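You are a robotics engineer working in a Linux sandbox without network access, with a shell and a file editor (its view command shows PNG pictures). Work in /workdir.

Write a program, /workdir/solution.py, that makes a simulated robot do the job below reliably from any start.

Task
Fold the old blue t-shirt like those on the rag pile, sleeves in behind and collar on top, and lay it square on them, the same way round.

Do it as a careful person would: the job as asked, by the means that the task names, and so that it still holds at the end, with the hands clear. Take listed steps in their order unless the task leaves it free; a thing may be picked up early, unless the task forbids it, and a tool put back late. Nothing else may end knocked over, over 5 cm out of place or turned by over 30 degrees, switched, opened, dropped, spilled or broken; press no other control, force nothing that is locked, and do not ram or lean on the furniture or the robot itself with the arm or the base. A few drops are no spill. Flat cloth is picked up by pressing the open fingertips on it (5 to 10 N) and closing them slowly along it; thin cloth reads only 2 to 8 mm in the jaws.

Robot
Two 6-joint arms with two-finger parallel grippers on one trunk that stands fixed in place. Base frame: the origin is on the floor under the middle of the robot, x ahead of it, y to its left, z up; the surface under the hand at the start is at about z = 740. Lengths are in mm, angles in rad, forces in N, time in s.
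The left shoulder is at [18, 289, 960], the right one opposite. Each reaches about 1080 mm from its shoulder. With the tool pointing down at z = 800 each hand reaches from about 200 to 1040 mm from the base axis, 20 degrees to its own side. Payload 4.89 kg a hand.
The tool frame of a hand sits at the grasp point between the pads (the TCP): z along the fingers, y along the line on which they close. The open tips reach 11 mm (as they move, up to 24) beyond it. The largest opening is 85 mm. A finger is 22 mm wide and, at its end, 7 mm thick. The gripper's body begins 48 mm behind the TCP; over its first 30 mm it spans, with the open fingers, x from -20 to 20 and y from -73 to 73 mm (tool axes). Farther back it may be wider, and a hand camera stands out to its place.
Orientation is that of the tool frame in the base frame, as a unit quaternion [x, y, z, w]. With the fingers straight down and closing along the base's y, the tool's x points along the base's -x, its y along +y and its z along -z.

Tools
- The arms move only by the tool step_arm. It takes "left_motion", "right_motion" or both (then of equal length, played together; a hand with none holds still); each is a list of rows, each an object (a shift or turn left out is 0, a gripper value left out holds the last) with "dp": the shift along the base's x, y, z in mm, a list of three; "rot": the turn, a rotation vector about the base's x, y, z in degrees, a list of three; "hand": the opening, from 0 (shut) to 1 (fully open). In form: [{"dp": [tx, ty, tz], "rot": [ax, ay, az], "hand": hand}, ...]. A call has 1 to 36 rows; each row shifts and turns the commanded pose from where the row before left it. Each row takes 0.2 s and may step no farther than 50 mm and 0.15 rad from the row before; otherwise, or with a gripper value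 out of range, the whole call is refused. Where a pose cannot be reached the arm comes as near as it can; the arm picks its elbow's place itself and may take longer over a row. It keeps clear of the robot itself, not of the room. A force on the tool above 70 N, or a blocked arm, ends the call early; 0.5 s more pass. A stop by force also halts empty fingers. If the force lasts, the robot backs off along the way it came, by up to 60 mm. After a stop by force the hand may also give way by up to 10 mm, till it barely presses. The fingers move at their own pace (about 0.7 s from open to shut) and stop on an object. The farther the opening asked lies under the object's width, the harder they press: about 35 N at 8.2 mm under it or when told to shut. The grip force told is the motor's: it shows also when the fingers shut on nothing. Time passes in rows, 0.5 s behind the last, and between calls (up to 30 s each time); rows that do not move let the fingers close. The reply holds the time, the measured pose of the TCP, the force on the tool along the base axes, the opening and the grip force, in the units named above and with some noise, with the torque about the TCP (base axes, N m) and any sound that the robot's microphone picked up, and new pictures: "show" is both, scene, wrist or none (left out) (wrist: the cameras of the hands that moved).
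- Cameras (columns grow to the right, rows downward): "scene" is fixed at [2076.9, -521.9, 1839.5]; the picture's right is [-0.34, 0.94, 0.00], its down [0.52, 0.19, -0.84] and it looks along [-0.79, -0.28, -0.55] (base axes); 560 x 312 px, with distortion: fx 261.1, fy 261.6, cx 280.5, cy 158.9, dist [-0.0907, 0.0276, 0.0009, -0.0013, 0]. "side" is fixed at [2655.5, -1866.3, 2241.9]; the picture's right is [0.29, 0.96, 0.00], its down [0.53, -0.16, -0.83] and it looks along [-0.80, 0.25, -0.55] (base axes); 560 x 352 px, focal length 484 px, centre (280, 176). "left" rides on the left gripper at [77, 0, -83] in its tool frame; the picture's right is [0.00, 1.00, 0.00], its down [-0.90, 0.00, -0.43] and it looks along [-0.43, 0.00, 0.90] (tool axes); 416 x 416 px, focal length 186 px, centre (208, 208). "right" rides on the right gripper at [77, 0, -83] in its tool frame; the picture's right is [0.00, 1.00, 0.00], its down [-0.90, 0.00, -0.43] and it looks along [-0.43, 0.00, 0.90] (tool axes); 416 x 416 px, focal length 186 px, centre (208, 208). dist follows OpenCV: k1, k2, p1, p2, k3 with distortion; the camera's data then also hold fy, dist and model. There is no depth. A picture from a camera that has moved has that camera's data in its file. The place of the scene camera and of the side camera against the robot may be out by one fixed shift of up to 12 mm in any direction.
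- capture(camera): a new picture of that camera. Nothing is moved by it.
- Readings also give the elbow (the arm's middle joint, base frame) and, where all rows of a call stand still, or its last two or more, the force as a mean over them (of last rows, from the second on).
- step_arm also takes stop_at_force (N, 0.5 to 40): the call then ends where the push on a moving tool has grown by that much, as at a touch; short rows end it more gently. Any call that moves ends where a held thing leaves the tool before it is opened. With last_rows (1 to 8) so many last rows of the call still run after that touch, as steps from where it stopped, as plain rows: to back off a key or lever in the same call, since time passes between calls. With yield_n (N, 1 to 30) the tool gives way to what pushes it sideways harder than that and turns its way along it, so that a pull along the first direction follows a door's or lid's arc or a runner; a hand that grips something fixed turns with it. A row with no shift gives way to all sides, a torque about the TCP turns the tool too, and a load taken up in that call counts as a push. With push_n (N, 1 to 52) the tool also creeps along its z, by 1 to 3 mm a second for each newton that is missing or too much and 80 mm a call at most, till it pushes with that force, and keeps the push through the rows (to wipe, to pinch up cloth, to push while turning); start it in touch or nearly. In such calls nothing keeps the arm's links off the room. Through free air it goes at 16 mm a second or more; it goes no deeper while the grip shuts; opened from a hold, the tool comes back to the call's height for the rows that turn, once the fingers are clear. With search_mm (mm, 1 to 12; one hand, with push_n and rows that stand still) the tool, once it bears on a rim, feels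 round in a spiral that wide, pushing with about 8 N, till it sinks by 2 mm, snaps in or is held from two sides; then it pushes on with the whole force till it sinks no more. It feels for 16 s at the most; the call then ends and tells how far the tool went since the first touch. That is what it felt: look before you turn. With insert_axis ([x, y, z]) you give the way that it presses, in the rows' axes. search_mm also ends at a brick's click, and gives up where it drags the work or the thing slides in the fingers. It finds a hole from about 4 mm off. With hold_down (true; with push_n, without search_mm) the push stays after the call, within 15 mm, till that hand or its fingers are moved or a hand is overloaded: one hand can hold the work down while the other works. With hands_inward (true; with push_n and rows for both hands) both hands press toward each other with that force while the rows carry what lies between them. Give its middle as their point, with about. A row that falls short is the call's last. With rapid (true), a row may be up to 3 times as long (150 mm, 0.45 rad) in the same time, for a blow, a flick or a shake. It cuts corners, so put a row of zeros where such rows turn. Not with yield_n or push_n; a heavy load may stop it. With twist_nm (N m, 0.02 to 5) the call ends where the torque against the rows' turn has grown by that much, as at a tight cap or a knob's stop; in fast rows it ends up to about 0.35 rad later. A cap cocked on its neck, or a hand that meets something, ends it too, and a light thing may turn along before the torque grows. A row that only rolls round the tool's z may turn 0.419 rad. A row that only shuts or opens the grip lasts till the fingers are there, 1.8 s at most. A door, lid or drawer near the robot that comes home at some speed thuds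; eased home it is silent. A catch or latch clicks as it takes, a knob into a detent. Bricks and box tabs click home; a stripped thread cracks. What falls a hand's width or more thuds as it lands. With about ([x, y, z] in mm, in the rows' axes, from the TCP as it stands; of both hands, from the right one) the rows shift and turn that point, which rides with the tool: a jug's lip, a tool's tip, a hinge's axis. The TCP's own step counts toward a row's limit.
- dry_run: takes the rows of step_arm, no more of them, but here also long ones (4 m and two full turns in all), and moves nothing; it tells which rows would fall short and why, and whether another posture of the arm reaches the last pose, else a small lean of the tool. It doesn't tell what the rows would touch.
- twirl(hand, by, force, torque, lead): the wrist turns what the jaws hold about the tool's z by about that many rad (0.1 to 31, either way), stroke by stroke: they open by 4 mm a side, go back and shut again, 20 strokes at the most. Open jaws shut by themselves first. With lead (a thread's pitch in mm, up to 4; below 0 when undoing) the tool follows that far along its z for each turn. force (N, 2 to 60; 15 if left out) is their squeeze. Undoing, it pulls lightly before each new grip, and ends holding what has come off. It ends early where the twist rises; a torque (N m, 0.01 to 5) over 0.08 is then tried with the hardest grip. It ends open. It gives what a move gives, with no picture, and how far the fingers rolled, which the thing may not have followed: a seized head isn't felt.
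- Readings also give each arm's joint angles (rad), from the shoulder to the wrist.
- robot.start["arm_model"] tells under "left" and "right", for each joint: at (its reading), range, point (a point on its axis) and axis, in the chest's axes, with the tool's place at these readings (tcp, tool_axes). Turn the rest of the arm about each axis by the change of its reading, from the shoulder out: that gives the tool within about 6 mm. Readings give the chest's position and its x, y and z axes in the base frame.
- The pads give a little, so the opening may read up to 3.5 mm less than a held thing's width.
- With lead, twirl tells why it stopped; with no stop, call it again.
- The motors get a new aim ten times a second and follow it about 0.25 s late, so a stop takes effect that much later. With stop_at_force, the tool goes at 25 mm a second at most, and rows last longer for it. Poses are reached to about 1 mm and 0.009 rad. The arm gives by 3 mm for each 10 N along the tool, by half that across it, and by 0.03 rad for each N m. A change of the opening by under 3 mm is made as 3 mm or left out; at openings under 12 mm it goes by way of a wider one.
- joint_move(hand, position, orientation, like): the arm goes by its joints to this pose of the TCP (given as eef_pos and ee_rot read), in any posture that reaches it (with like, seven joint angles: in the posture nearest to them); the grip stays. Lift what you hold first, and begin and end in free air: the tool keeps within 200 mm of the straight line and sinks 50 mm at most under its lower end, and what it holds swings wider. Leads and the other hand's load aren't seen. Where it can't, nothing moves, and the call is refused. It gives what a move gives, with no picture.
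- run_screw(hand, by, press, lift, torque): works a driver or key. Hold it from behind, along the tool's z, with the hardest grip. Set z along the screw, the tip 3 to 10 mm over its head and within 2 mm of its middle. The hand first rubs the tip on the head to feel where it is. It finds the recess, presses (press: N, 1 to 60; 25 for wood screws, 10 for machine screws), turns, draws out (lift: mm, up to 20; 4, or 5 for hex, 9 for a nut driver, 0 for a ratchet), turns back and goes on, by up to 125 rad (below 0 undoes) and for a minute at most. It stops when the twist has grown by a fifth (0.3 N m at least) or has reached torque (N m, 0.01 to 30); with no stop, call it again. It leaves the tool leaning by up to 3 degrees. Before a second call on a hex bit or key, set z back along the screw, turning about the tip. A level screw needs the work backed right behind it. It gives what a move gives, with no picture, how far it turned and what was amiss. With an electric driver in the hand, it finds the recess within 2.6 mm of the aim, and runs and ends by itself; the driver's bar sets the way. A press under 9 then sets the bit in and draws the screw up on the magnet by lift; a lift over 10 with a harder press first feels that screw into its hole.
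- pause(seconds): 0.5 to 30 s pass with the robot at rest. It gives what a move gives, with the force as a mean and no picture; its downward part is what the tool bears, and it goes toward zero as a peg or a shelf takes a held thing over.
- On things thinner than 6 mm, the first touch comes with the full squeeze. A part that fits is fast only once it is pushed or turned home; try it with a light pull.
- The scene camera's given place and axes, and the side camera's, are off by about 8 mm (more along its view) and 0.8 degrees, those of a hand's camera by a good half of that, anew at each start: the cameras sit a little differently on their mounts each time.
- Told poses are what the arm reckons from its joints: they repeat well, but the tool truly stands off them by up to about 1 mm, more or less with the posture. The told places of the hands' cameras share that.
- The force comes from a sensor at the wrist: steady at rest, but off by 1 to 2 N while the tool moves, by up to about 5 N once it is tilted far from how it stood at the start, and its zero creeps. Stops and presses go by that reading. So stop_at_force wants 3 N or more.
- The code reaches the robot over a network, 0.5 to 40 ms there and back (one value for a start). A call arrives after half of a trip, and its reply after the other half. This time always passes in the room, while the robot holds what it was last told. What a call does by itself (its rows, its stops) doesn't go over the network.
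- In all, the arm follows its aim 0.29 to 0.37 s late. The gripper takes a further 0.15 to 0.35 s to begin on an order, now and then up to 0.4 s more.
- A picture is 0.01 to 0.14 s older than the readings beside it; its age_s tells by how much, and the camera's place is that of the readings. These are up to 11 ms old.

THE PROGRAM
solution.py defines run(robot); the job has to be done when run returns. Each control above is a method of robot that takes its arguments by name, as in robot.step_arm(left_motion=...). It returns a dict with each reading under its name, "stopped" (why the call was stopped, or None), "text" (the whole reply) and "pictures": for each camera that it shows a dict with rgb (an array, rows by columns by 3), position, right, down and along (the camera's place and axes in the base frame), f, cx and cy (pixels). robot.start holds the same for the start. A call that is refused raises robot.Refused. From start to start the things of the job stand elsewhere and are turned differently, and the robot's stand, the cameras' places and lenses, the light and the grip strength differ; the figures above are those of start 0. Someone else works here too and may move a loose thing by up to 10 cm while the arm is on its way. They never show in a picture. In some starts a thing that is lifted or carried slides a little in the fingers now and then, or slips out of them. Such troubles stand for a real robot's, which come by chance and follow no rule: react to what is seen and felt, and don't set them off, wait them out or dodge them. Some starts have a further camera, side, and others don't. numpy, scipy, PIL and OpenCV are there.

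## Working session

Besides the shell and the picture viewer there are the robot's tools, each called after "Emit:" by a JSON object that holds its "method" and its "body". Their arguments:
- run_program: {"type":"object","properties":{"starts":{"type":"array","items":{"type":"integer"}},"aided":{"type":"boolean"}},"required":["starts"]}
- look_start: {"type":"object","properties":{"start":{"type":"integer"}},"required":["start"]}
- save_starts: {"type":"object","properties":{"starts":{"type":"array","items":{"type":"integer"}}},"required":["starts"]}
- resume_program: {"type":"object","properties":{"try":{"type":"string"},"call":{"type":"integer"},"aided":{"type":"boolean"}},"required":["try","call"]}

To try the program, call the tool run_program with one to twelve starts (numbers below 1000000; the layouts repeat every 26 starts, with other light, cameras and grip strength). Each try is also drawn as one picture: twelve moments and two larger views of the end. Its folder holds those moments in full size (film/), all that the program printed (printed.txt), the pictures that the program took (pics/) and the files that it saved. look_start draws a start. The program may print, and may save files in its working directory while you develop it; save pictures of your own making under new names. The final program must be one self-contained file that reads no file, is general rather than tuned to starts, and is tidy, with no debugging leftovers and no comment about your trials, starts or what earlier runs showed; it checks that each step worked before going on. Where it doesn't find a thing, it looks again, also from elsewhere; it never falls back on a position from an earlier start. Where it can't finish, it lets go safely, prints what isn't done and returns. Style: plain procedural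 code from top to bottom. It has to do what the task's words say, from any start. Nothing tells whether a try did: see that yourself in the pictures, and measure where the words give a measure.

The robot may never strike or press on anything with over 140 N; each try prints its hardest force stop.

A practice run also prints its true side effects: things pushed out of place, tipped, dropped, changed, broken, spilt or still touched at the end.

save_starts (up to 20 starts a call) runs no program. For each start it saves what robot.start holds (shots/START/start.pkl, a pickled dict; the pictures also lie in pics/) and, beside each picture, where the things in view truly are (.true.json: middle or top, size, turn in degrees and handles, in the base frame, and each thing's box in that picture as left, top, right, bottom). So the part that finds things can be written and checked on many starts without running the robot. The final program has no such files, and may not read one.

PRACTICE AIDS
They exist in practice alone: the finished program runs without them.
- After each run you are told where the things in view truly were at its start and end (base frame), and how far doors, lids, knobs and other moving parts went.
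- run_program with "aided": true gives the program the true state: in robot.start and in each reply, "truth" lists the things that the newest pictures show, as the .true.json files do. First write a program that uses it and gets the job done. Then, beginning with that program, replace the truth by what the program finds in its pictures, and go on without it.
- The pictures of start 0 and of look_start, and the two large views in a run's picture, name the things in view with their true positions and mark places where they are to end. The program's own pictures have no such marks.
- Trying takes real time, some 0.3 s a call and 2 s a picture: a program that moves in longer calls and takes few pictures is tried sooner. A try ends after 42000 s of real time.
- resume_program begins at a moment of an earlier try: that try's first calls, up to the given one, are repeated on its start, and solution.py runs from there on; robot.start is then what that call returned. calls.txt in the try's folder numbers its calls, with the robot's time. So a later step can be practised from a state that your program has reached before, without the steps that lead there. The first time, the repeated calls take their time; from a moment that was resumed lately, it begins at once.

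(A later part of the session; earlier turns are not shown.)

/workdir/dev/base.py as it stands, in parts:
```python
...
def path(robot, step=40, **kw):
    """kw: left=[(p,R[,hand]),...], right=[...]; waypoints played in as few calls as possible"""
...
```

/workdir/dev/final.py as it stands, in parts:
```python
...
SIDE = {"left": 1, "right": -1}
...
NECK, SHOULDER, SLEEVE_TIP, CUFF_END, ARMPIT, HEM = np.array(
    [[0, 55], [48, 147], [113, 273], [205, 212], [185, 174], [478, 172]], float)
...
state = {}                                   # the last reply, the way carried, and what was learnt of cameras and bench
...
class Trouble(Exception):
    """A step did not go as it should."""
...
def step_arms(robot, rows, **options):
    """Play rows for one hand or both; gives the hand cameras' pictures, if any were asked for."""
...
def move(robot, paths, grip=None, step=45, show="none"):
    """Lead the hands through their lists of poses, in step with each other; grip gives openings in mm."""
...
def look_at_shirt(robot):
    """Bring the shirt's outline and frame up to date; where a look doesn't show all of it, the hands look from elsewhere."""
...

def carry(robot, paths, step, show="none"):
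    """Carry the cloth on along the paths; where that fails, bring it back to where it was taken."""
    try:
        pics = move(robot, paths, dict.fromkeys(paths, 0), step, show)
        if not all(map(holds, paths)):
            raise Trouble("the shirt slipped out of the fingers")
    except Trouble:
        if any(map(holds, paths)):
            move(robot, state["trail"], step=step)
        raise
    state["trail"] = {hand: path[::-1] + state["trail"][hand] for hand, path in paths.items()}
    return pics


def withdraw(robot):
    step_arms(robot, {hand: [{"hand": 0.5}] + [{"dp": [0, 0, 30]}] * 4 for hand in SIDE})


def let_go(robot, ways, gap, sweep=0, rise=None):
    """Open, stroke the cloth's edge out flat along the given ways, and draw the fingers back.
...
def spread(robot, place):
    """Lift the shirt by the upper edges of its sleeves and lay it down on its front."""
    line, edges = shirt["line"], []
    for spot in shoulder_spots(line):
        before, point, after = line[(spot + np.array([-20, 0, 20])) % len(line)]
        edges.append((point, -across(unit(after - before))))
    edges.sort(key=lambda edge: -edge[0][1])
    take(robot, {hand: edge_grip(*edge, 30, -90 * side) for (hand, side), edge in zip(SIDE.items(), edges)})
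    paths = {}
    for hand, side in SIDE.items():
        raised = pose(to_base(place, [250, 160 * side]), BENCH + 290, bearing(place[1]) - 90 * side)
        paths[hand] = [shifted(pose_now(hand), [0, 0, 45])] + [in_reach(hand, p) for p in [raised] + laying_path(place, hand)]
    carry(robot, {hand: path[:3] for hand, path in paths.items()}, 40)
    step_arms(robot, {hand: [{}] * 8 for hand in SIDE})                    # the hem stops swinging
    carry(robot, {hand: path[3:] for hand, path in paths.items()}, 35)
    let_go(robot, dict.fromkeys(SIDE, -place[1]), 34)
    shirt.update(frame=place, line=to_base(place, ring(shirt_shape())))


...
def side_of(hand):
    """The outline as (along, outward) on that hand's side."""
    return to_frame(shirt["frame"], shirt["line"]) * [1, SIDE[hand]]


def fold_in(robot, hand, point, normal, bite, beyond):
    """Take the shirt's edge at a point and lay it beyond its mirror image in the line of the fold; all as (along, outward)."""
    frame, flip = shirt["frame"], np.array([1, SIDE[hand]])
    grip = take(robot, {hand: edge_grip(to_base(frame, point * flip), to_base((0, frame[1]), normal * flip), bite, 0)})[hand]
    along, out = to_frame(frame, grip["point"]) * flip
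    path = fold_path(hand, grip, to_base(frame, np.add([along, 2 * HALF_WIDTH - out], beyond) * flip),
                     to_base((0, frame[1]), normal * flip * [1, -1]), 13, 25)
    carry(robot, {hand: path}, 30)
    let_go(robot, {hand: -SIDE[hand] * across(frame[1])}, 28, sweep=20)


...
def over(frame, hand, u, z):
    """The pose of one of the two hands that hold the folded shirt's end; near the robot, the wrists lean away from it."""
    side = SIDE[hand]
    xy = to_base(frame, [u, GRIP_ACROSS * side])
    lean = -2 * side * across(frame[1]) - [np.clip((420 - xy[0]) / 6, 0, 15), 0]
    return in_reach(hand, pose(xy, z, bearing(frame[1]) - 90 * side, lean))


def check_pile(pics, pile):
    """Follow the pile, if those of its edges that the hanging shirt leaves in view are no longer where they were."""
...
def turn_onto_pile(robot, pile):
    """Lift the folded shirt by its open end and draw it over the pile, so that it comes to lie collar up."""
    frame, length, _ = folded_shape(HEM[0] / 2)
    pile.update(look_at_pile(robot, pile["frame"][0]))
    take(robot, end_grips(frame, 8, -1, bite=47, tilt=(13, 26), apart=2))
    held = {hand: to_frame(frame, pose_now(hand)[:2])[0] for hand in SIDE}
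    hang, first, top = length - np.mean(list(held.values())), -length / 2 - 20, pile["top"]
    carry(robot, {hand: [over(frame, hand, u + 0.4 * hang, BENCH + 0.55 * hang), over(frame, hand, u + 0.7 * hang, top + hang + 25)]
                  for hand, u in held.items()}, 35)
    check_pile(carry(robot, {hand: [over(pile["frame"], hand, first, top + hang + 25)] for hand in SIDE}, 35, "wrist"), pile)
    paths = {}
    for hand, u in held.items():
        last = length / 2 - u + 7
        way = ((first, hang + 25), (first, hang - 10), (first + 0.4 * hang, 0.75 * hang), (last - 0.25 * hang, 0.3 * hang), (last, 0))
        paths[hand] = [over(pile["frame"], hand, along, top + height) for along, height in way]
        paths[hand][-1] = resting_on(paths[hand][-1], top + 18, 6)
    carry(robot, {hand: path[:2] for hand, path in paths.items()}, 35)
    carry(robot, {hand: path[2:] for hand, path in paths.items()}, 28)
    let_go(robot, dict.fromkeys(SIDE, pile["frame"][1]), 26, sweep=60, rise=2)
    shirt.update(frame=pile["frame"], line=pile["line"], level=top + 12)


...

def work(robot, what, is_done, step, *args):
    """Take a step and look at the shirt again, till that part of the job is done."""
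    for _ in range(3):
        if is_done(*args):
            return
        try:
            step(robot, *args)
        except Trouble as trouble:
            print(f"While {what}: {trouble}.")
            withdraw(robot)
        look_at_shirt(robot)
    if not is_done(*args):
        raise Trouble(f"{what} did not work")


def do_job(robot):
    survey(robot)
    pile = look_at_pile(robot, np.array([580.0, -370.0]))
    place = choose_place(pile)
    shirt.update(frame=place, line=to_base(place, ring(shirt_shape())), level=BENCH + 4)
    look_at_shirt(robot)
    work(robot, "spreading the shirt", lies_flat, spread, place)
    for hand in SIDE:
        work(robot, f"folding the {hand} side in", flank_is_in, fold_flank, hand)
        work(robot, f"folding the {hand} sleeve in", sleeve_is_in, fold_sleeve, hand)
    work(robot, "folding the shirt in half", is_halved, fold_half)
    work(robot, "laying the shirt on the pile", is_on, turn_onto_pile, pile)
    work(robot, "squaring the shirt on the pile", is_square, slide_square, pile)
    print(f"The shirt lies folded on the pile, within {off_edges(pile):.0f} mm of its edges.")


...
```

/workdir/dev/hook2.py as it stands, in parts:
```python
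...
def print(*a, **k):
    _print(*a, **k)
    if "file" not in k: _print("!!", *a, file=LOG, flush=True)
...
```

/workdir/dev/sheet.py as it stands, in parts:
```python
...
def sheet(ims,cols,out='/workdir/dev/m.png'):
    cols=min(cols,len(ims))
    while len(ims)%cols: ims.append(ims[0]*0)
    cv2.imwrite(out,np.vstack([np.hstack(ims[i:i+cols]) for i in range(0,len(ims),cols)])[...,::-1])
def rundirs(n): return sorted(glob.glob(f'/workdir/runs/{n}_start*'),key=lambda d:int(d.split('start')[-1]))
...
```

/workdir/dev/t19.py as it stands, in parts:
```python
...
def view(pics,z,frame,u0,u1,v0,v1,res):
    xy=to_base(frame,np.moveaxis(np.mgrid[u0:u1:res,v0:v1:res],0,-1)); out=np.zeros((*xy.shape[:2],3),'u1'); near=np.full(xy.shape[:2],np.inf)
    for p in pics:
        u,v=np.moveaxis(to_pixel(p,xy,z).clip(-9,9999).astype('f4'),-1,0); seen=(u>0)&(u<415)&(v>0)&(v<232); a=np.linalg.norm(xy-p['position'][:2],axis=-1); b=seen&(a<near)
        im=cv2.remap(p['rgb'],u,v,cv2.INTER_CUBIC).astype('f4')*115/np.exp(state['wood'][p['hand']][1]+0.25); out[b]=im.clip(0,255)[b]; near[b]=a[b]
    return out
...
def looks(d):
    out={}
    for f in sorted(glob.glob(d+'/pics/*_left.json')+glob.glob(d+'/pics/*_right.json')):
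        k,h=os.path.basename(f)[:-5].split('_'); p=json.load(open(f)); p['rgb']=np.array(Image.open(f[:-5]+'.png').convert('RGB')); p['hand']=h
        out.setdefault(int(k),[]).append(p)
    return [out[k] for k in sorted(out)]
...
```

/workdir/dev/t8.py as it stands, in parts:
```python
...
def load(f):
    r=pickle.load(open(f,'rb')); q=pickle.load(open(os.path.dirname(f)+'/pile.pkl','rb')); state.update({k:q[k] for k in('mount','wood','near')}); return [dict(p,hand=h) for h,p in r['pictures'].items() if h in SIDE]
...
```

Emit:
{"method": "resume_program", "body": {"try": "030_start543", "call": 16, "aided": true}}

```text
start 543: the program ran to its end; ended at 70 s after 11 calls; force stops 0; side effects: none; picture: runs/032_start543/film.png
truly, at the start (base frame, mm): blue t-shirt middle [589.0, 14.0, 753.0], its own corners (two of the hem, then the upper outer ends) [[487.0, 111.0, 742.0], [567.0, -42.0, 741.0], [757.0, -55.0, 741.0], [522.0, 233.0, 742.0]], the middle of its top edge [700.0, 122.0, 758.0], 44% lying open; folded white t-shirt middle [644.0, -357.0, 792.0], turned -88.0 degrees; folded green t-shirt middle [651.0, -361.0, 771.0], turned -87.0 degrees; folded grey t-shirt middle [653.0, -357.0, 750.0], turned -90.0 degrees; cardboard sign middle [866.0, -385.0, 772.0], turned -90.0 degrees; knee pad middle [900.0, 505.0, 775.0], turned -82.0 degrees
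truly, at the end (base frame, mm): blue t-shirt middle [617.0, 33.0, 744.0], its own corners (two of the hem, then the upper outer ends) [[871.0, 201.0, 742.0], [861.0, -149.0, 742.0], [492.0, -221.0, 741.0], [531.0, 288.0, 741.0]], the middle of its top edge [415.0, 40.0, 742.0], 95% lying open; folded white t-shirt middle [644.0, -357.0, 792.0], turned -88.0 degrees
543 0.37416573867754
reach 254.0 -268.0 length 474.0 flat True off [15.  2.] -2
reach 260.0 -265.0 length 477.0 flat True off [-1. -2.] -1
```

Emit:
{"method": "resume_program", "body": {"try": "030_start538", "call": 16, "aided": true}}

```text
start 538: the program ran to its end; ended at 70 s after 11 calls; force stops 0; side effects: none; picture: runs/033_start538/film.png
truly, at the start (base frame, mm): blue t-shirt middle [689.0, 72.0, 753.0], its own corners (two of the hem, then the upper outer ends) [[584.0, 165.0, 742.0], [670.0, 15.0, 741.0], [860.0, 8.0, 741.0], [615.0, 289.0, 742.0]], the middle of its top edge [797.0, 183.0, 758.0], 44% lying open; folded white t-shirt middle [684.0, -291.0, 792.0], turned -74.0 degrees; folded green t-shirt middle [691.0, -292.0, 771.0], turned -73.0 degrees; folded grey t-shirt middle [695.0, -283.0, 750.0], turned -75.0 degrees
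truly, at the end (base frame, mm): blue t-shirt middle [671.0, 75.0, 744.0], its own corners (two of the hem, then the upper outer ends) [[936.0, 222.0, 742.0], [901.0, -124.0, 742.0], [533.0, -170.0, 741.0], [602.0, 314.0, 741.0]], the middle of its top edge [464.0, 99.0, 742.0], 95% lying open; folded white t-shirt middle [684.0, -291.0, 792.0], turned -74.0 degrees
538 0.14142135623722107
reach 246.0 -268.0 length 473.0 flat True off [ 7. -3.] -1
reach 250.0 -264.0 length 486.0 flat True off [-4. -1.] -1
```

```bash
cd /workdir && cp dev/final.py solution.py && cat > dev/t30.py <<'EOF'
import sys; sys.path.insert(0,'/workdir/dev')
from t19 import *
S=json.load(open('/workdir/dev/states.json')); a=[];b=[]
for run in sys.argv[1:]:
    d=rundirs(run)[0]; s=S[d[-3:]]; state.update(mount={h:np.array(m) for h,m in s['mount'].items()},wood={h:np.array(m,'f4') for h,m in s['wood'].items()})
    L=looks(d); pl=tuple(np.array(p) for p in s['place'])
    a.append(view(L[-3],744,pl,-30,510,-290,290,1.4)); b.append(view(L[-1],744,pl,-30,510,-290,290,1.4))
sheet(a+b,len(a))
EOF
python dev/t30.py 031 032 033
```

```text
(no output)
```

View /workdir/dev/m.png

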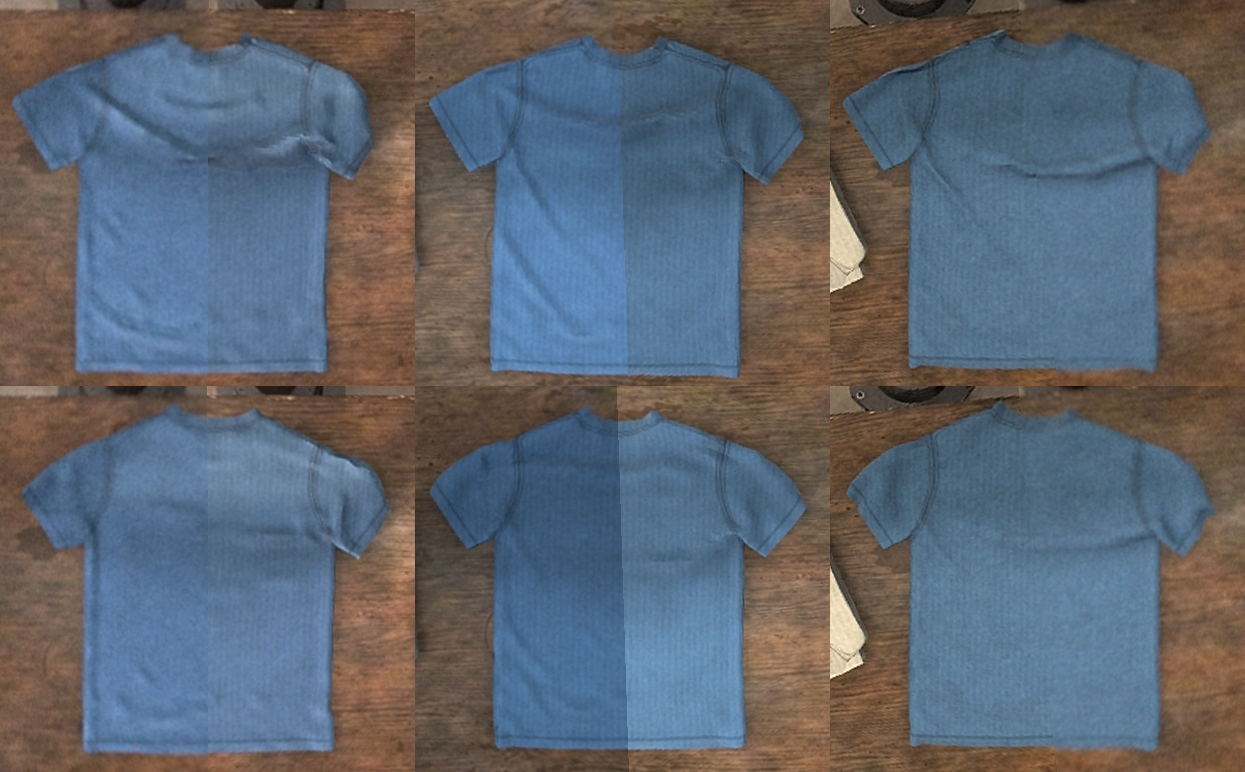

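```bash
cd /workdir && python - <<'EOF'
s=open('dev/final.py').read()
def rep(a,b):
    global s
    assert s.count(a)==1,(a,s.count(a)); s=s.replace(a,b)
old=s[s.index("def work("):s.index("def do_job")]
rep(old,'''def attempt(robot, what, step, *args):
    """Take a step, and look at the shirt again."""
    try:
        step(robot, *args)
    except Trouble as trouble:
        print(f"While {what}: {trouble}.")
        withdraw(robot)
    look_at_shirt(robot)


def work(robot, what, is_done, step, *args):
    """Attempt a step till that part of the job is seen to be done."""
    for _ in range(3):
        if is_done(*args):
            return
        attempt(robot, what, step, *args)
    if not is_done(*args):
        raise Trouble(f"{what} did not work")


''')
rep('''    work(robot, "spreading the shirt", lies_flat, spread, place)
''','''    work(robot, "spreading the shirt", lies_flat, spread, place)
    if any(map(sleeve_is_tucked, SIDE)):
        attempt(robot, "spreading the shirt again", spread, place)
        work(robot, "spreading the shirt again", lies_flat, spread, place)
''')
rep('''def fold_in(''','''def sleeve_is_tucked(hand):
    return side_of(hand)[:, 1].max() < SLEEVE_TIP[1] - 17


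def fold_in(''')
rep('''    check_pile(carry(robot, {hand: [over(pile["frame"], hand, first, top + hang + 25)] for hand in SIDE}, 35, "wrist"), pile)
''','''    carry(robot, {hand: [over(pile["frame"], hand, first, top + hang + 25)] for hand in SIDE}, 35)
    check_pile(stop_swinging(robot, "wrist"), pile)
''')
rep('''    step_arms(robot, {hand: [{}] * 8 for hand in SIDE})                    # the hem stops swinging
''','''    stop_swinging(robot)
''')
rep('def carry(robot, paths, step, show="none"):','def carry(robot, paths, step):')
rep("        pics = move(robot, paths, dict.fromkeys(paths, 0), step, show)\n","        move(robot, paths, dict.fromkeys(paths, 0), step)\n")
rep('''for hand, path in paths.items()}
    return pics


def withdraw''','''for hand, path in paths.items()}


def stop_swinging(robot, show="none"):
    """Hold still till the cloth hangs quietly."""
    return step_arms(robot, {hand: [{}] * 8 for hand in SIDE}, show=show)


def withdraw''')
open('dev/final.py','w').write(s)
EOF
diff dev/final_030.py dev/final.py; python -m pyflakes dev/final.py 2>/dev/null; python dev/mock.py 024_start85 | tail -3; cp dev/final.py solution.py
```

```text
528c528
< def carry(robot, paths, step, show="none"):
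---
> def carry(robot, paths, step):
531c531
<         pics = move(robot, paths, dict.fromkeys(paths, 0), step, show)
---
>         move(robot, paths, dict.fromkeys(paths, 0), step)
539c539,543
<     return pics
---
> 
> 
> def stop_swinging(robot, show="none"):
>     """Hold still till the cloth hangs quietly."""
>     return step_arms(robot, {hand: [{}] * 8 for hand in SIDE}, show=show)
634c638
<     step_arms(robot, {hand: [{}] * 8 for hand in SIDE})                    # the hem stops swinging
---
>     stop_swinging(robot)
646a651,654
> def sleeve_is_tucked(hand):
>     return side_of(hand)[:, 1].max() < SLEEVE_TIP[1] - 17
> 
> 
750c758,759
<     check_pile(carry(robot, {hand: [over(pile["frame"], hand, first, top + hang + 25)] for hand in SIDE}, 35, "wrist"), pile)
---
>     carry(robot, {hand: [over(pile["frame"], hand, first, top + hang + 25)] for hand in SIDE}, 35)
>     check_pile(stop_swinging(robot, "wrist"), pile)
784a794,803
> def attempt(robot, what, step, *args):
>     """Take a step, and look at the shirt again."""
>     try:
>         step(robot, *args)
>     except Trouble as trouble:
>         print(f"While {what}: {trouble}.")
>         withdraw(robot)
>     look_at_shirt(robot)
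> 
> 
786c805
<     """Take a step and look at the shirt again, till that part of the job is done."""
---
>     """Attempt a step till that part of the job is seen to be done."""
790,795c809
<         try:
<             step(robot, *args)
<         except Trouble as trouble:
<             print(f"While {what}: {trouble}.")
<             withdraw(robot)
<         look_at_shirt(robot)
---
>         attempt(robot, what, step, *args)
806a821,823
>     if any(map(sleeve_is_tucked, SIDE)):
>         attempt(robot, "spreading the shirt again", spread, place)
>         work(robot, "spreading the shirt again", lies_flat, spread, place)
The shirt lies folded on the pile, within 12 mm of its edges.
```

Emit:
{"method": "run_program", "body": {"starts": [546,547,548,549,550,551,552,553,554,556,559,562]}}

```text
start 546: the program ran to its end; ended at 179 s after 72 calls; force stops 0; side effects: none; picture: runs/034_start546/film.png
truly, at the start (base frame, mm): blue t-shirt middle [459.0, -32.0, 753.0], its own corners (two of the hem, then the upper outer ends) [[409.0, 99.0, 742.0], [415.0, -74.0, 741.0], [581.0, -168.0, 741.0], [494.0, 194.0, 742.0]], the middle of its top edge [606.0, 17.0, 758.0], 44% lying open; folded white t-shirt middle [599.0, -401.0, 792.0], turned -88.0 degrees; folded green t-shirt middle [606.0, -405.0, 771.0], turned -87.0 degrees; cardboard sign middle [816.0, -435.0, 772.0], turned -90.0 degrees; folded grey t-shirt middle [609.0, -401.0, 750.0], turned -90.0 degrees; penetrating oil can middle [1120.0, -200.0, 1041.0], turned 90.0 degrees
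truly, at the end (base frame, mm): blue t-shirt middle [592.0, -399.0, 814.0], its own corners (two of the hem, then the upper outer ends) [[712.0, -373.0, 817.0], [714.0, -422.0, 814.0], [595.0, -343.0, 811.0], [599.0, -454.0, 816.0]], the middle of its top edge [699.0, -403.0, 808.0], 27% lying open; folded white t-shirt middle [599.0, -401.0, 792.0], turned -88.0 degrees; folded green t-shirt middle [606.0, -405.0, 771.0], turned -87.0 degrees; folded grey t-shirt middle [609.0, -401.0, 750.0], turned -90.0 degrees; cardboard sign middle [816.0, -435.0, 772.0], turned -90.0 degrees
The shirt lies folded on the pile, within 11 mm of its edges.

start 547: the program ran to its end; ended at 196 s after 78 calls; force stops 0; side effects: none; picture: runs/034_start547/film.png
truly, at the start (base frame, mm): blue t-shirt middle [675.0, 16.0, 753.0], its own corners (two of the hem, then the upper outer ends) [[580.0, 119.0, 742.0], [649.0, -39.0, 741.0], [838.0, -65.0, 741.0], [622.0, 239.0, 742.0]], the middle of its top edge [793.0, 116.0, 758.0], 44% lying open; folded white t-shirt middle [614.0, -366.0, 792.0], turned -108.0 degrees; folded green t-shirt middle [614.0, -377.0, 771.0], turned -107.0 degrees; folded grey t-shirt middle [621.0, -371.0, 750.0], turned -109.0 degrees; cardboard sign middle [916.0, -385.0, 772.0], turned -90.0 degrees
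truly, at the end (base frame, mm): blue t-shirt middle [609.0, -367.0, 815.0], its own corners (two of the hem, then the upper outer ends) [[730.0, -378.0, 812.0], [719.0, -436.0, 815.0], [629.0, -312.0, 811.0], [595.0, -428.0, 816.0]], the middle of its top edge [706.0, -399.0, 808.0], 27% lying open; folded white t-shirt middle [614.0, -366.0, 792.0], turned -108.0 degrees; folded green t-shirt middle [614.0, -377.0, 771.0], turned -107.0 degrees; folded grey t-shirt middle [621.0, -371.0, 750.0], turned -109.0 degrees
While folding the right side in: the fingers shut on nothing.
The shirt lies folded on the pile, within 10 mm of its edges.

start 548: the program ran to its end; ended at 180 s after 72 calls; force stops 0; side effects: none; picture: runs/034_start548/film.png
truly, at the start (base frame, mm): blue t-shirt middle [493.0, 92.0, 753.0], its own corners (two of the hem, then the upper outer ends) [[387.0, 183.0, 742.0], [475.0, 35.0, 741.0], [665.0, 32.0, 741.0], [414.0, 307.0, 742.0]], the middle of its top edge [598.0, 205.0, 758.0], 44% lying open; cardboard sign middle [766.0, -285.0, 772.0], turned -90.0 degrees; folded white t-shirt middle [455.0, -304.0, 792.0], turned -83.0 degrees; folded green t-shirt middle [461.0, -305.0, 771.0], turned -81.0 degrees; folded grey t-shirt middle [466.0, -299.0, 750.0], turned -84.0 degrees; knee pad middle [800.0, 605.0, 775.0], turned -82.0 degrees; penetrating oil can middle [1070.0, -50.0, 1041.0], turned 90.0 degrees
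truly, at the end (base frame, mm): blue t-shirt middle [444.0, -303.0, 813.0], its own corners (two of the hem, then the upper outer ends) [[559.0, -257.0, 811.0], [559.0, -338.0, 821.0], [442.0, -246.0, 812.0], [456.0, -352.0, 818.0]], the middle of its top edge [551.0, -299.0, 809.0], 28% lying open; folded white t-shirt middle [455.0, -304.0, 792.0], turned -83.0 degrees; cardboard sign middle [766.0, -285.0, 772.0], turned -90.0 degrees; folded green t-shirt middle [461.0, -305.0, 771.0], turned -81.0 degrees; folded grey t-shirt middle [466.0, -299.0, 750.0], turned -84.0 degrees
The shirt lies folded on the pile, within 12 mm of its edges.

start 549: the program ran to its end; ended at 174 s after 72 calls; force stops 0; side effects: none; picture: runs/034_start549/film.png
truly, at the start (base frame, mm): blue t-shirt middle [493.0, -52.0, 753.0], its own corners (two of the hem, then the upper outer ends) [[459.0, 84.0, 742.0], [445.0, -88.0, 741.0], [597.0, -201.0, 741.0], [554.0, 169.0, 742.0]], the middle of its top edge [645.0, -21.0, 758.0], 44% lying open; folded white t-shirt middle [530.0, -405.0, 792.0], turned -94.0 degrees; folded green t-shirt middle [532.0, -414.0, 771.0], turned -93.0 degrees; knee pad middle [850.0, 505.0, 775.0], turned -82.0 degrees; folded grey t-shirt middle [538.0, -410.0, 750.0], turned -95.0 degrees
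truly, at the end (base frame, mm): blue t-shirt middle [521.0, -407.0, 814.0], its own corners (two of the hem, then the upper outer ends) [[640.0, -383.0, 817.0], [631.0, -451.0, 827.0], [522.0, -334.0, 811.0], [513.0, -470.0, 816.0]], the middle of its top edge [615.0, -431.0, 814.0], 27% lying open; folded white t-shirt middle [530.0, -405.0, 792.0], turned -94.0 degrees; folded green t-shirt middle [532.0, -414.0, 771.0], turned -93.0 degrees; folded grey t-shirt middle [538.0, -410.0, 750.0], turned -95.0 degrees; cardboard sign middle [815.0, -385.0, 772.0], turned -90.0 degrees
The shirt lies folded on the pile, within 12 mm of its edges.

start 550: the program ran to its end; ended at 201 s after 82 calls; force stops 0; side effects: none; picture: runs/034_start550/film.png
truly, at the start (base frame, mm): blue t-shirt middle [495.0, -35.0, 753.0], its own corners (two of the hem, then the upper outer ends) [[475.0, 104.0, 742.0], [444.0, -66.0, 741.0], [585.0, -193.0, 741.0], [578.0, 179.0, 742.0]], the middle of its top edge [649.0, -19.0, 758.0], 44% lying open; folded white t-shirt middle [534.0, -420.0, 792.0], turned -89.0 degrees; cardboard sign middle [815.0, -435.0, 772.0], turned -90.0 degrees; folded green t-shirt middle [539.0, -425.0, 771.0], turned -88.0 degrees; folded grey t-shirt middle [541.0, -421.0, 750.0], turned -91.0 degrees
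truly, at the end (base frame, mm): blue t-shirt middle [525.0, -422.0, 815.0], its own corners (two of the hem, then the upper outer ends) [[646.0, -397.0, 813.0], [634.0, -463.0, 820.0], [522.0, -375.0, 811.0], [520.0, -462.0, 814.0]], the middle of its top edge [632.0, -422.0, 811.0], 27% lying open; folded white t-shirt middle [534.0, -420.0, 792.0], turned -89.0 degrees; folded green t-shirt middle [540.0, -425.0, 771.0], turned -88.0 degrees; folded grey t-shirt middle [541.0, -421.0, 750.0], turned -91.0 degrees; cardboard sign middle [815.0, -435.0, 772.0], turned -90.0 degrees
The shirt lies folded on the pile, within 6 mm of its edges.

start 551: the program ran to its end; ended at 186 s after 74 calls; force stops 0; side effects: none; picture: runs/034_start551/film.png
truly, at the start (base frame, mm): blue t-shirt middle [541.0, -32.0, 753.0], its own corners (two of the hem, then the upper outer ends) [[465.0, 86.0, 742.0], [506.0, -82.0, 741.0], [687.0, -139.0, 741.0], [527.0, 197.0, 742.0]], the middle of its top edge [674.0, 46.0, 758.0], 44% lying open; folded white t-shirt middle [538.0, -470.0, 792.0], turned -64.0 degrees; folded green t-shirt middle [544.0, -476.0, 771.0], turned -63.0 degrees; folded grey t-shirt middle [547.0, -468.0, 750.0], turned -66.0 degrees; cardboard sign middle [816.0, -435.0, 772.0], turned -90.0 degrees
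truly, at the end (base frame, mm): blue t-shirt middle [535.0, -479.0, 814.0], its own corners (two of the hem, then the upper outer ends) [[632.0, -379.0, 813.0], [646.0, -449.0, 823.0], [500.0, -418.0, 815.0], [566.0, -536.0, 817.0]], the middle of its top edge [621.0, -448.0, 808.0], 28% lying open; folded white t-shirt middle [539.0, -470.0, 792.0], turned -64.0 degrees; folded green t-shirt middle [544.0, -476.0, 771.0], turned -63.0 degrees; folded grey t-shirt middle [547.0, -468.0, 750.0], turned -66.0 degrees; cardboard sign middle [816.0, -435.0, 772.0], turned -90.0 degrees
The shirt lies folded on the pile, within 11 mm of its edges.

start 552: the program ran to its end; ended at 184 s after 72 calls; force stops 0; side effects: none; picture: runs/034_start552/film.png
truly, at the start (base frame, mm): blue t-shirt middle [577.0, -84.0, 753.0], its own corners (two of the hem, then the upper outer ends) [[488.0, 25.0, 742.0], [549.0, -137.0, 741.0], [735.0, -174.0, 741.0], [538.0, 142.0, 742.0]], the middle of its top edge [701.0, 9.0, 758.0], 44% lying open; folded white t-shirt middle [648.0, -359.0, 792.0], turned -96.0 degrees; folded green t-shirt middle [650.0, -370.0, 771.0], turned -95.0 degrees; folded grey t-shirt middle [656.0, -367.0, 750.0], turned -98.0 degrees
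truly, at the end (base frame, mm): blue t-shirt middle [643.0, -353.0, 814.0], its own corners (two of the hem, then the upper outer ends) [[759.0, -341.0, 822.0], [753.0, -396.0, 819.0], [653.0, -293.0, 811.0], [644.0, -412.0, 816.0]], the middle of its top edge [745.0, -375.0, 815.0], 27% lying open; folded white t-shirt middle [648.0, -359.0, 792.0], turned -96.0 degrees; folded green t-shirt middle [650.0, -370.0, 771.0], turned -95.0 degrees; folded grey t-shirt middle [656.0, -367.0, 750.0], turned -98.0 degrees; cardboard sign middle [866.0, -435.0, 772.0], turned -90.0 degrees
The shirt lies folded on the pile, within 14 mm of its edges.

start 553: the program ran to its end; ended at 178 s after 72 calls; force stops 0; side effects: none; picture: runs/034_start553/film.png
truly, at the start (base frame, mm): blue t-shirt middle [639.0, -31.0, 753.0], its own corners (two of the hem, then the upper outer ends) [[576.0, 94.0, 742.0], [600.0, -77.0, 741.0], [774.0, -153.0, 741.0], [649.0, 198.0, 742.0]], the middle of its top edge [780.0, 33.0, 758.0], 44% lying open; folded white t-shirt middle [635.0, -308.0, 792.0], turned -80.0 degrees; folded green t-shirt middle [642.0, -309.0, 771.0], turned -78.0 degrees; folded grey t-shirt middle [647.0, -302.0, 750.0], turned -81.0 degrees; cardboard sign middle [966.0, -385.0, 772.0], turned -90.0 degrees
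truly, at the end (base frame, mm): blue t-shirt middle [627.0, -311.0, 814.0], its own corners (two of the hem, then the upper outer ends) [[719.0, -228.0, 816.0], [739.0, -307.0, 813.0], [611.0, -257.0, 811.0], [646.0, -362.0, 815.0]], the middle of its top edge [734.0, -294.0, 815.0], 27% lying open; folded white t-shirt middle [636.0, -308.0, 792.0], turned -80.0 degrees; folded green t-shirt middle [642.0, -309.0, 771.0], turned -78.0 degrees; folded grey t-shirt middle [647.0, -302.0, 750.0], turned -81.0 degrees
The shirt lies folded on the pile, within 5 mm of its edges.

start 554: the program ran to its end; ended at 193 s after 77 calls; force stops 0; side effects: none; picture: runs/034_start554/film.png
truly, at the start (base frame, mm): blue t-shirt middle [581.0, 114.0, 753.0], its own corners (two of the hem, then the upper outer ends) [[569.0, 254.0, 742.0], [528.0, 86.0, 741.0], [661.0, -49.0, 741.0], [676.0, 323.0, 742.0]], the middle of its top edge [736.0, 121.0, 758.0], 44% lying open; folded white t-shirt middle [628.0, -234.0, 792.0], turned -117.0 degrees; folded green t-shirt middle [627.0, -238.0, 771.0], turned -115.0 degrees; folded grey t-shirt middle [634.0, -234.0, 750.0], turned -118.0 degrees; cardboard sign middle [865.0, -285.0, 772.0], turned -90.0 degrees
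truly, at the end (base frame, mm): blue t-shirt middle [620.0, -227.0, 815.0], its own corners (two of the hem, then the upper outer ends) [[738.0, -251.0, 821.0], [685.0, -324.0, 819.0], [647.0, -177.0, 811.0], [601.0, -283.0, 818.0]], the middle of its top edge [709.0, -274.0, 826.0], 27% lying open; folded white t-shirt middle [628.0, -234.0, 792.0], turned -117.0 degrees; folded green t-shirt middle [627.0, -238.0, 771.0], turned -115.0 degrees; folded grey t-shirt middle [634.0, -234.0, 750.0], turned -118.0 degrees; cardboard sign middle [865.0, -285.0, 772.0], turned -90.0 degrees
While folding the shirt in half: the left hand did not get to [ 414.  295.  870. -105.    0.    0.].
The shirt lies folded on the pile, within 10 mm of its edges.

start 556: the program ran to its end; ended at 209 s after 82 calls; force stops 0; side effects: none; picture: runs/034_start556/film.png
truly, at the start (base frame, mm): blue t-shirt middle [518.0, 7.0, 753.0], its own corners (two of the hem, then the upper outer ends) [[439.0, 123.0, 742.0], [485.0, -44.0, 741.0], [667.0, -97.0, 741.0], [499.0, 235.0, 742.0]], the middle of its top edge [649.0, 88.0, 758.0], 44% lying open; folded white t-shirt middle [504.0, -361.0, 792.0], turned -75.0 degrees; folded green t-shirt middle [511.0, -361.0, 771.0], turned -74.0 degrees; folded grey t-shirt middle [515.0, -354.0, 750.0], turned -77.0 degrees; cardboard sign middle [816.0, -435.0, 772.0], turned -90.0 degrees
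truly, at the end (base frame, mm): blue t-shirt middle [496.0, -358.0, 815.0], its own corners (two of the hem, then the upper outer ends) [[595.0, -310.0, 818.0], [605.0, -381.0, 815.0], [497.0, -302.0, 811.0], [509.0, -396.0, 815.0]], the middle of its top edge [596.0, -344.0, 816.0], 26% lying open; folded white t-shirt middle [505.0, -361.0, 792.0], turned -75.0 degrees; folded green t-shirt middle [511.0, -361.0, 771.0], turned -74.0 degrees; cardboard sign middle [816.0, -435.0, 772.0], turned -90.0 degrees; folded grey t-shirt middle [515.0, -354.0, 750.0], turned -77.0 degrees
The shirt lies folded on the pile, within 10 mm of its edges.

start 559: the program ran to its end; ended at 178 s after 72 calls; force stops 0; side effects: none; picture: runs/034_start559/film.png
truly, at the start (base frame, mm): blue t-shirt middle [530.0, -19.0, 753.0], its own corners (two of the hem, then the upper outer ends) [[434.0, 82.0, 742.0], [506.0, -74.0, 741.0], [695.0, -97.0, 741.0], [474.0, 203.0, 742.0]], the middle of its top edge [647.0, 83.0, 758.0], 44% lying open; folded white t-shirt middle [507.0, -431.0, 792.0], turned -72.0 degrees; folded green t-shirt middle [514.0, -434.0, 771.0], turned -71.0 degrees; folded grey t-shirt middle [517.0, -424.0, 750.0], turned -74.0 degrees; cardboard sign middle [816.0, -385.0, 772.0], turned -90.0 degrees
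truly, at the end (base frame, mm): blue t-shirt middle [503.0, -432.0, 814.0], its own corners (two of the hem, then the upper outer ends) [[610.0, -368.0, 812.0], [619.0, -435.0, 817.0], [490.0, -374.0, 811.0], [538.0, -483.0, 817.0]], the middle of its top edge [604.0, -405.0, 809.0], 27% lying open; folded white t-shirt middle [507.0, -431.0, 792.0], turned -72.0 degrees; folded green t-shirt middle [514.0, -434.0, 771.0], turned -71.0 degrees; folded grey t-shirt middle [517.0, -424.0, 750.0], turned -74.0 degrees; cardboard sign middle [816.0, -385.0, 772.0], turned -90.0 degrees
The shirt lies folded on the pile, within 8 mm of its edges.

start 562: the program ran to its end; ended at 179 s after 72 calls; force stops 0; side effects: none; picture: runs/034_start562/film.png
truly, at the start (base frame, mm): blue t-shirt middle [451.0, -20.0, 753.0], its own corners (two of the hem, then the upper outer ends) [[396.0, 109.0, 742.0], [409.0, -63.0, 741.0], [577.0, -151.0, 741.0], [477.0, 208.0, 742.0]], the middle of its top edge [596.0, 34.0, 758.0], 44% lying open; folded white t-shirt middle [495.0, -410.0, 792.0], turned -102.0 degrees; folded green t-shirt middle [495.0, -426.0, 771.0], turned -101.0 degrees; folded grey t-shirt middle [502.0, -420.0, 750.0], turned -103.0 degrees; knee pad middle [850.0, 455.0, 775.0], turned -82.0 degrees; cardboard sign middle [816.0, -435.0, 772.0], turned -90.0 degrees
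truly, at the end (base frame, mm): blue t-shirt middle [481.0, -408.0, 814.0], its own corners (two of the hem, then the upper outer ends) [[590.0, -387.0, 815.0], [593.0, -464.0, 820.0], [503.0, -346.0, 818.0], [466.0, -466.0, 816.0]], the middle of its top edge [583.0, -439.0, 808.0], 28% lying open; folded white t-shirt middle [495.0, -410.0, 792.0], turned -102.0 degrees; folded green t-shirt middle [495.0, -426.0, 771.0], turned -101.0 degrees; folded grey t-shirt middle [502.0, -420.0, 750.0], turned -103.0 degrees; cardboard sign middle [816.0, -435.0, 772.0], turned -90.0 degrees
The shirt lies folded on the pile, within 12 mm of its edges.
```

```bash
cd /workdir && rm -f dev/m.png dev/m1.png dev/m2.png && python dev/t19.py 034 && python - <<'EOF'
import cv2
im=cv2.imread('/workdir/dev/m.png'); h=im.shape[0]//2
cv2.imwrite('/workdir/dev/m1.png',im[:h]); cv2.imwrite('/workdir/dev/m2.png',im[h:])
EOF
```

```text
546 near 284 u -116.0 127.0 v -100.0 118.0 size [243. 218.] widths [211. 215. 211. 199. 197.] pile [-118. -105.] [118. 105.]
547 near 384 u -108.0 127.0 v -109.0 111.0 size [236. 220.] widths [211. 219. 220. 213. 201.] pile [-118. -106.] [119. 106.]
548 near 234 u -122.0 126.0 v -113.0 117.0 size [248. 230.] widths [227. 230. 218. 210. 205.] pile [-120. -107.] [120. 106.]
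549 near 284 u -116.0 130.0 v -109.0 115.0 size [246. 224.] widths [212. 224. 212. 204. 199.] pile [-120. -106.] [120. 106.]
550 near 284 u -119.0 124.0 v -109.0 115.0 size [243. 224.] widths [212. 224. 219. 211. 203.] pile [-120. -106.] [120. 105.]
551 near 286 u -114.0 133.0 v -111.0 104.0 size [247. 215.] widths [210. 211. 208. 208. 198.] pile [-119. -106.] [119. 105.]
552 near 334 u -116.0 122.0 v -104.0 119.0 size [238. 223.] widths [219. 220. 214. 203. 200.] pile [-118. -106.] [118. 105.]
553 near 434 u -113.0 120.0 v -112.0 109.0 size [233. 222.] widths [211. 220. 219. 199. 194.] pile [-117. -106.] [117. 105.]
554 near 334 u -116.0 122.0 v -110.0 113.0 size [238. 222.] widths [211. 222. 219. 205. 196.] pile [-118. -105.] [118. 105.]
556 near 284 u -119.0 116.0 v -101.0 114.0 size [236. 215.] widths [214. 212. 207. 200. 193.] pile [-119. -105.] [119. 105.]
559 near 282 u -119.0 128.0 v -99.0 116.0 size [247. 215.] widths [210. 213. 213. 208. 200.] pile [-118. -104.] [118. 104.]
562 near 284 u -129.0 126.0 v -106.0 114.0 size [254. 220.] widths [210. 215. 218. 216. 206.] pile [-119. -105.] [119. 104.]
```

View /workdir/dev/m1.png

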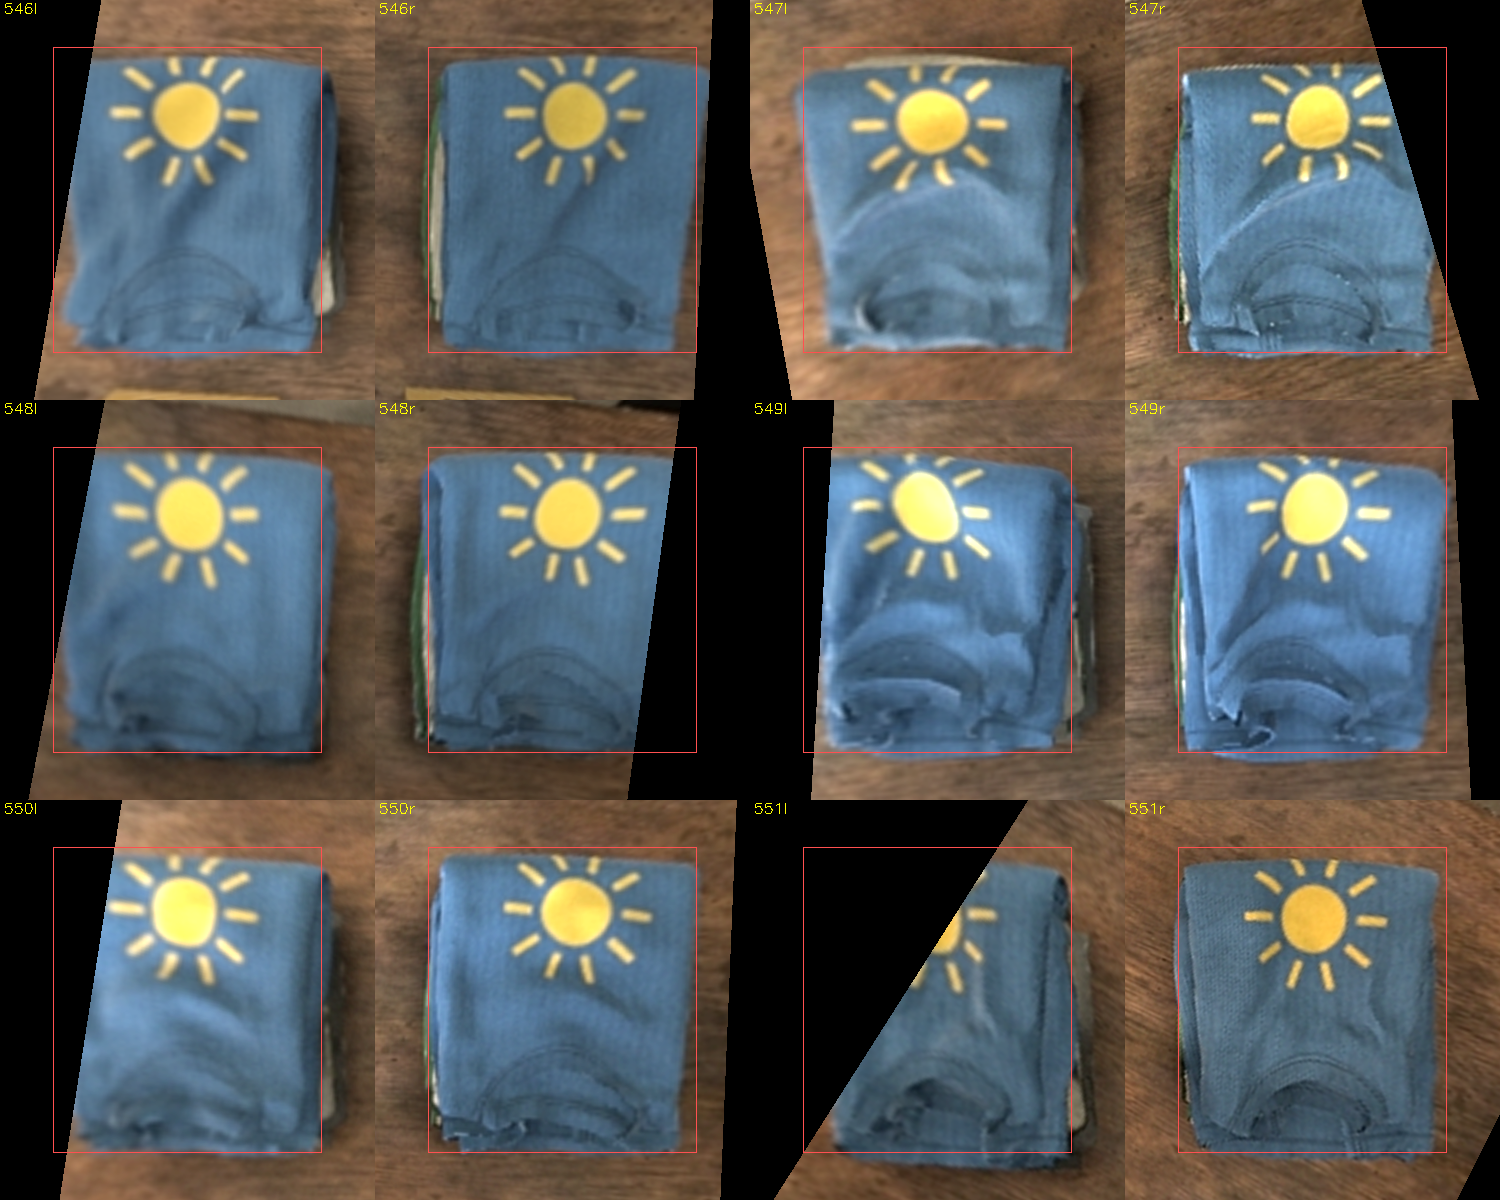

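View /workdir/dev/m2.png

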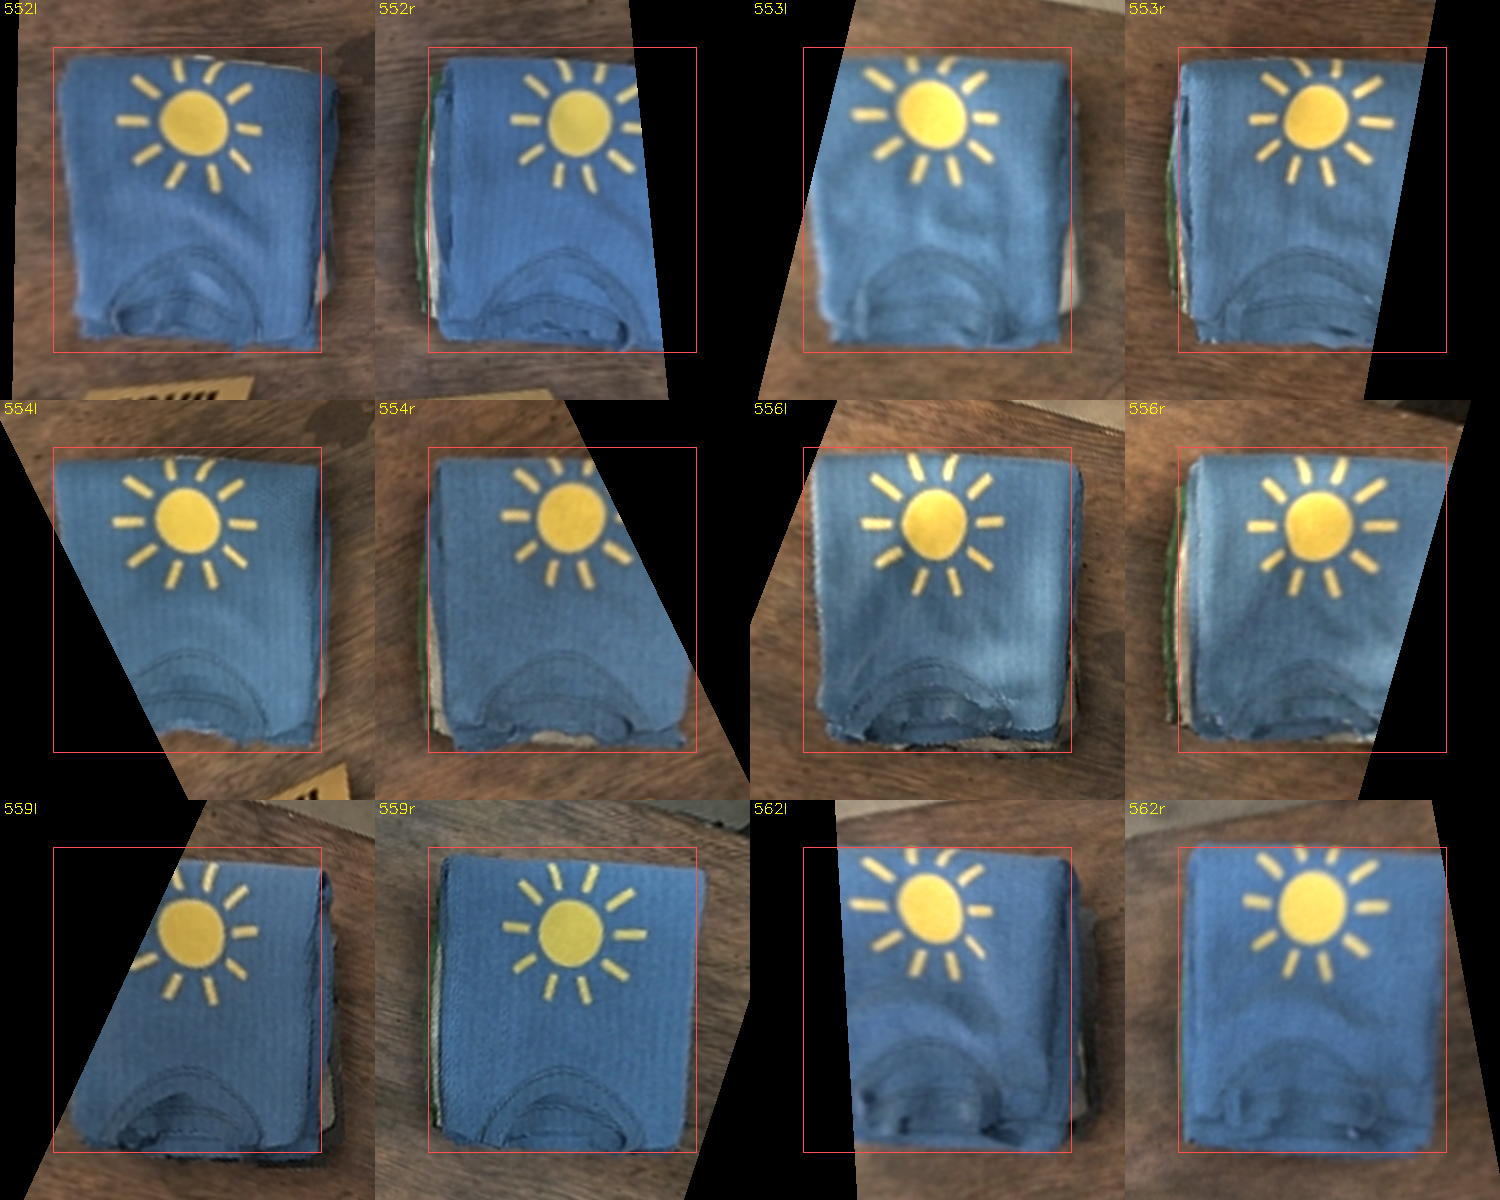

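```bash
cd /workdir && cmp solution.py dev/final.py && echo same_as_final; ls runs | tail -14; cmp solution.py runs/034_start546/solution.py && echo same_as_run034; wc -l solution.py; grep -n -E "open\(|pickle|np\.load|imwrite|truth|\.save\(" solution.py; python3 -m py_compile solution.py && echo compiles
```

```text
same_as_final
032_start543
033_start538
034_start546
034_start547
034_start548
034_start549
034_start550
034_start551
034_start552
034_start553
034_start554
034_start556
034_start559
034_start562
same_as_run034
839 solution.py
compiles
```

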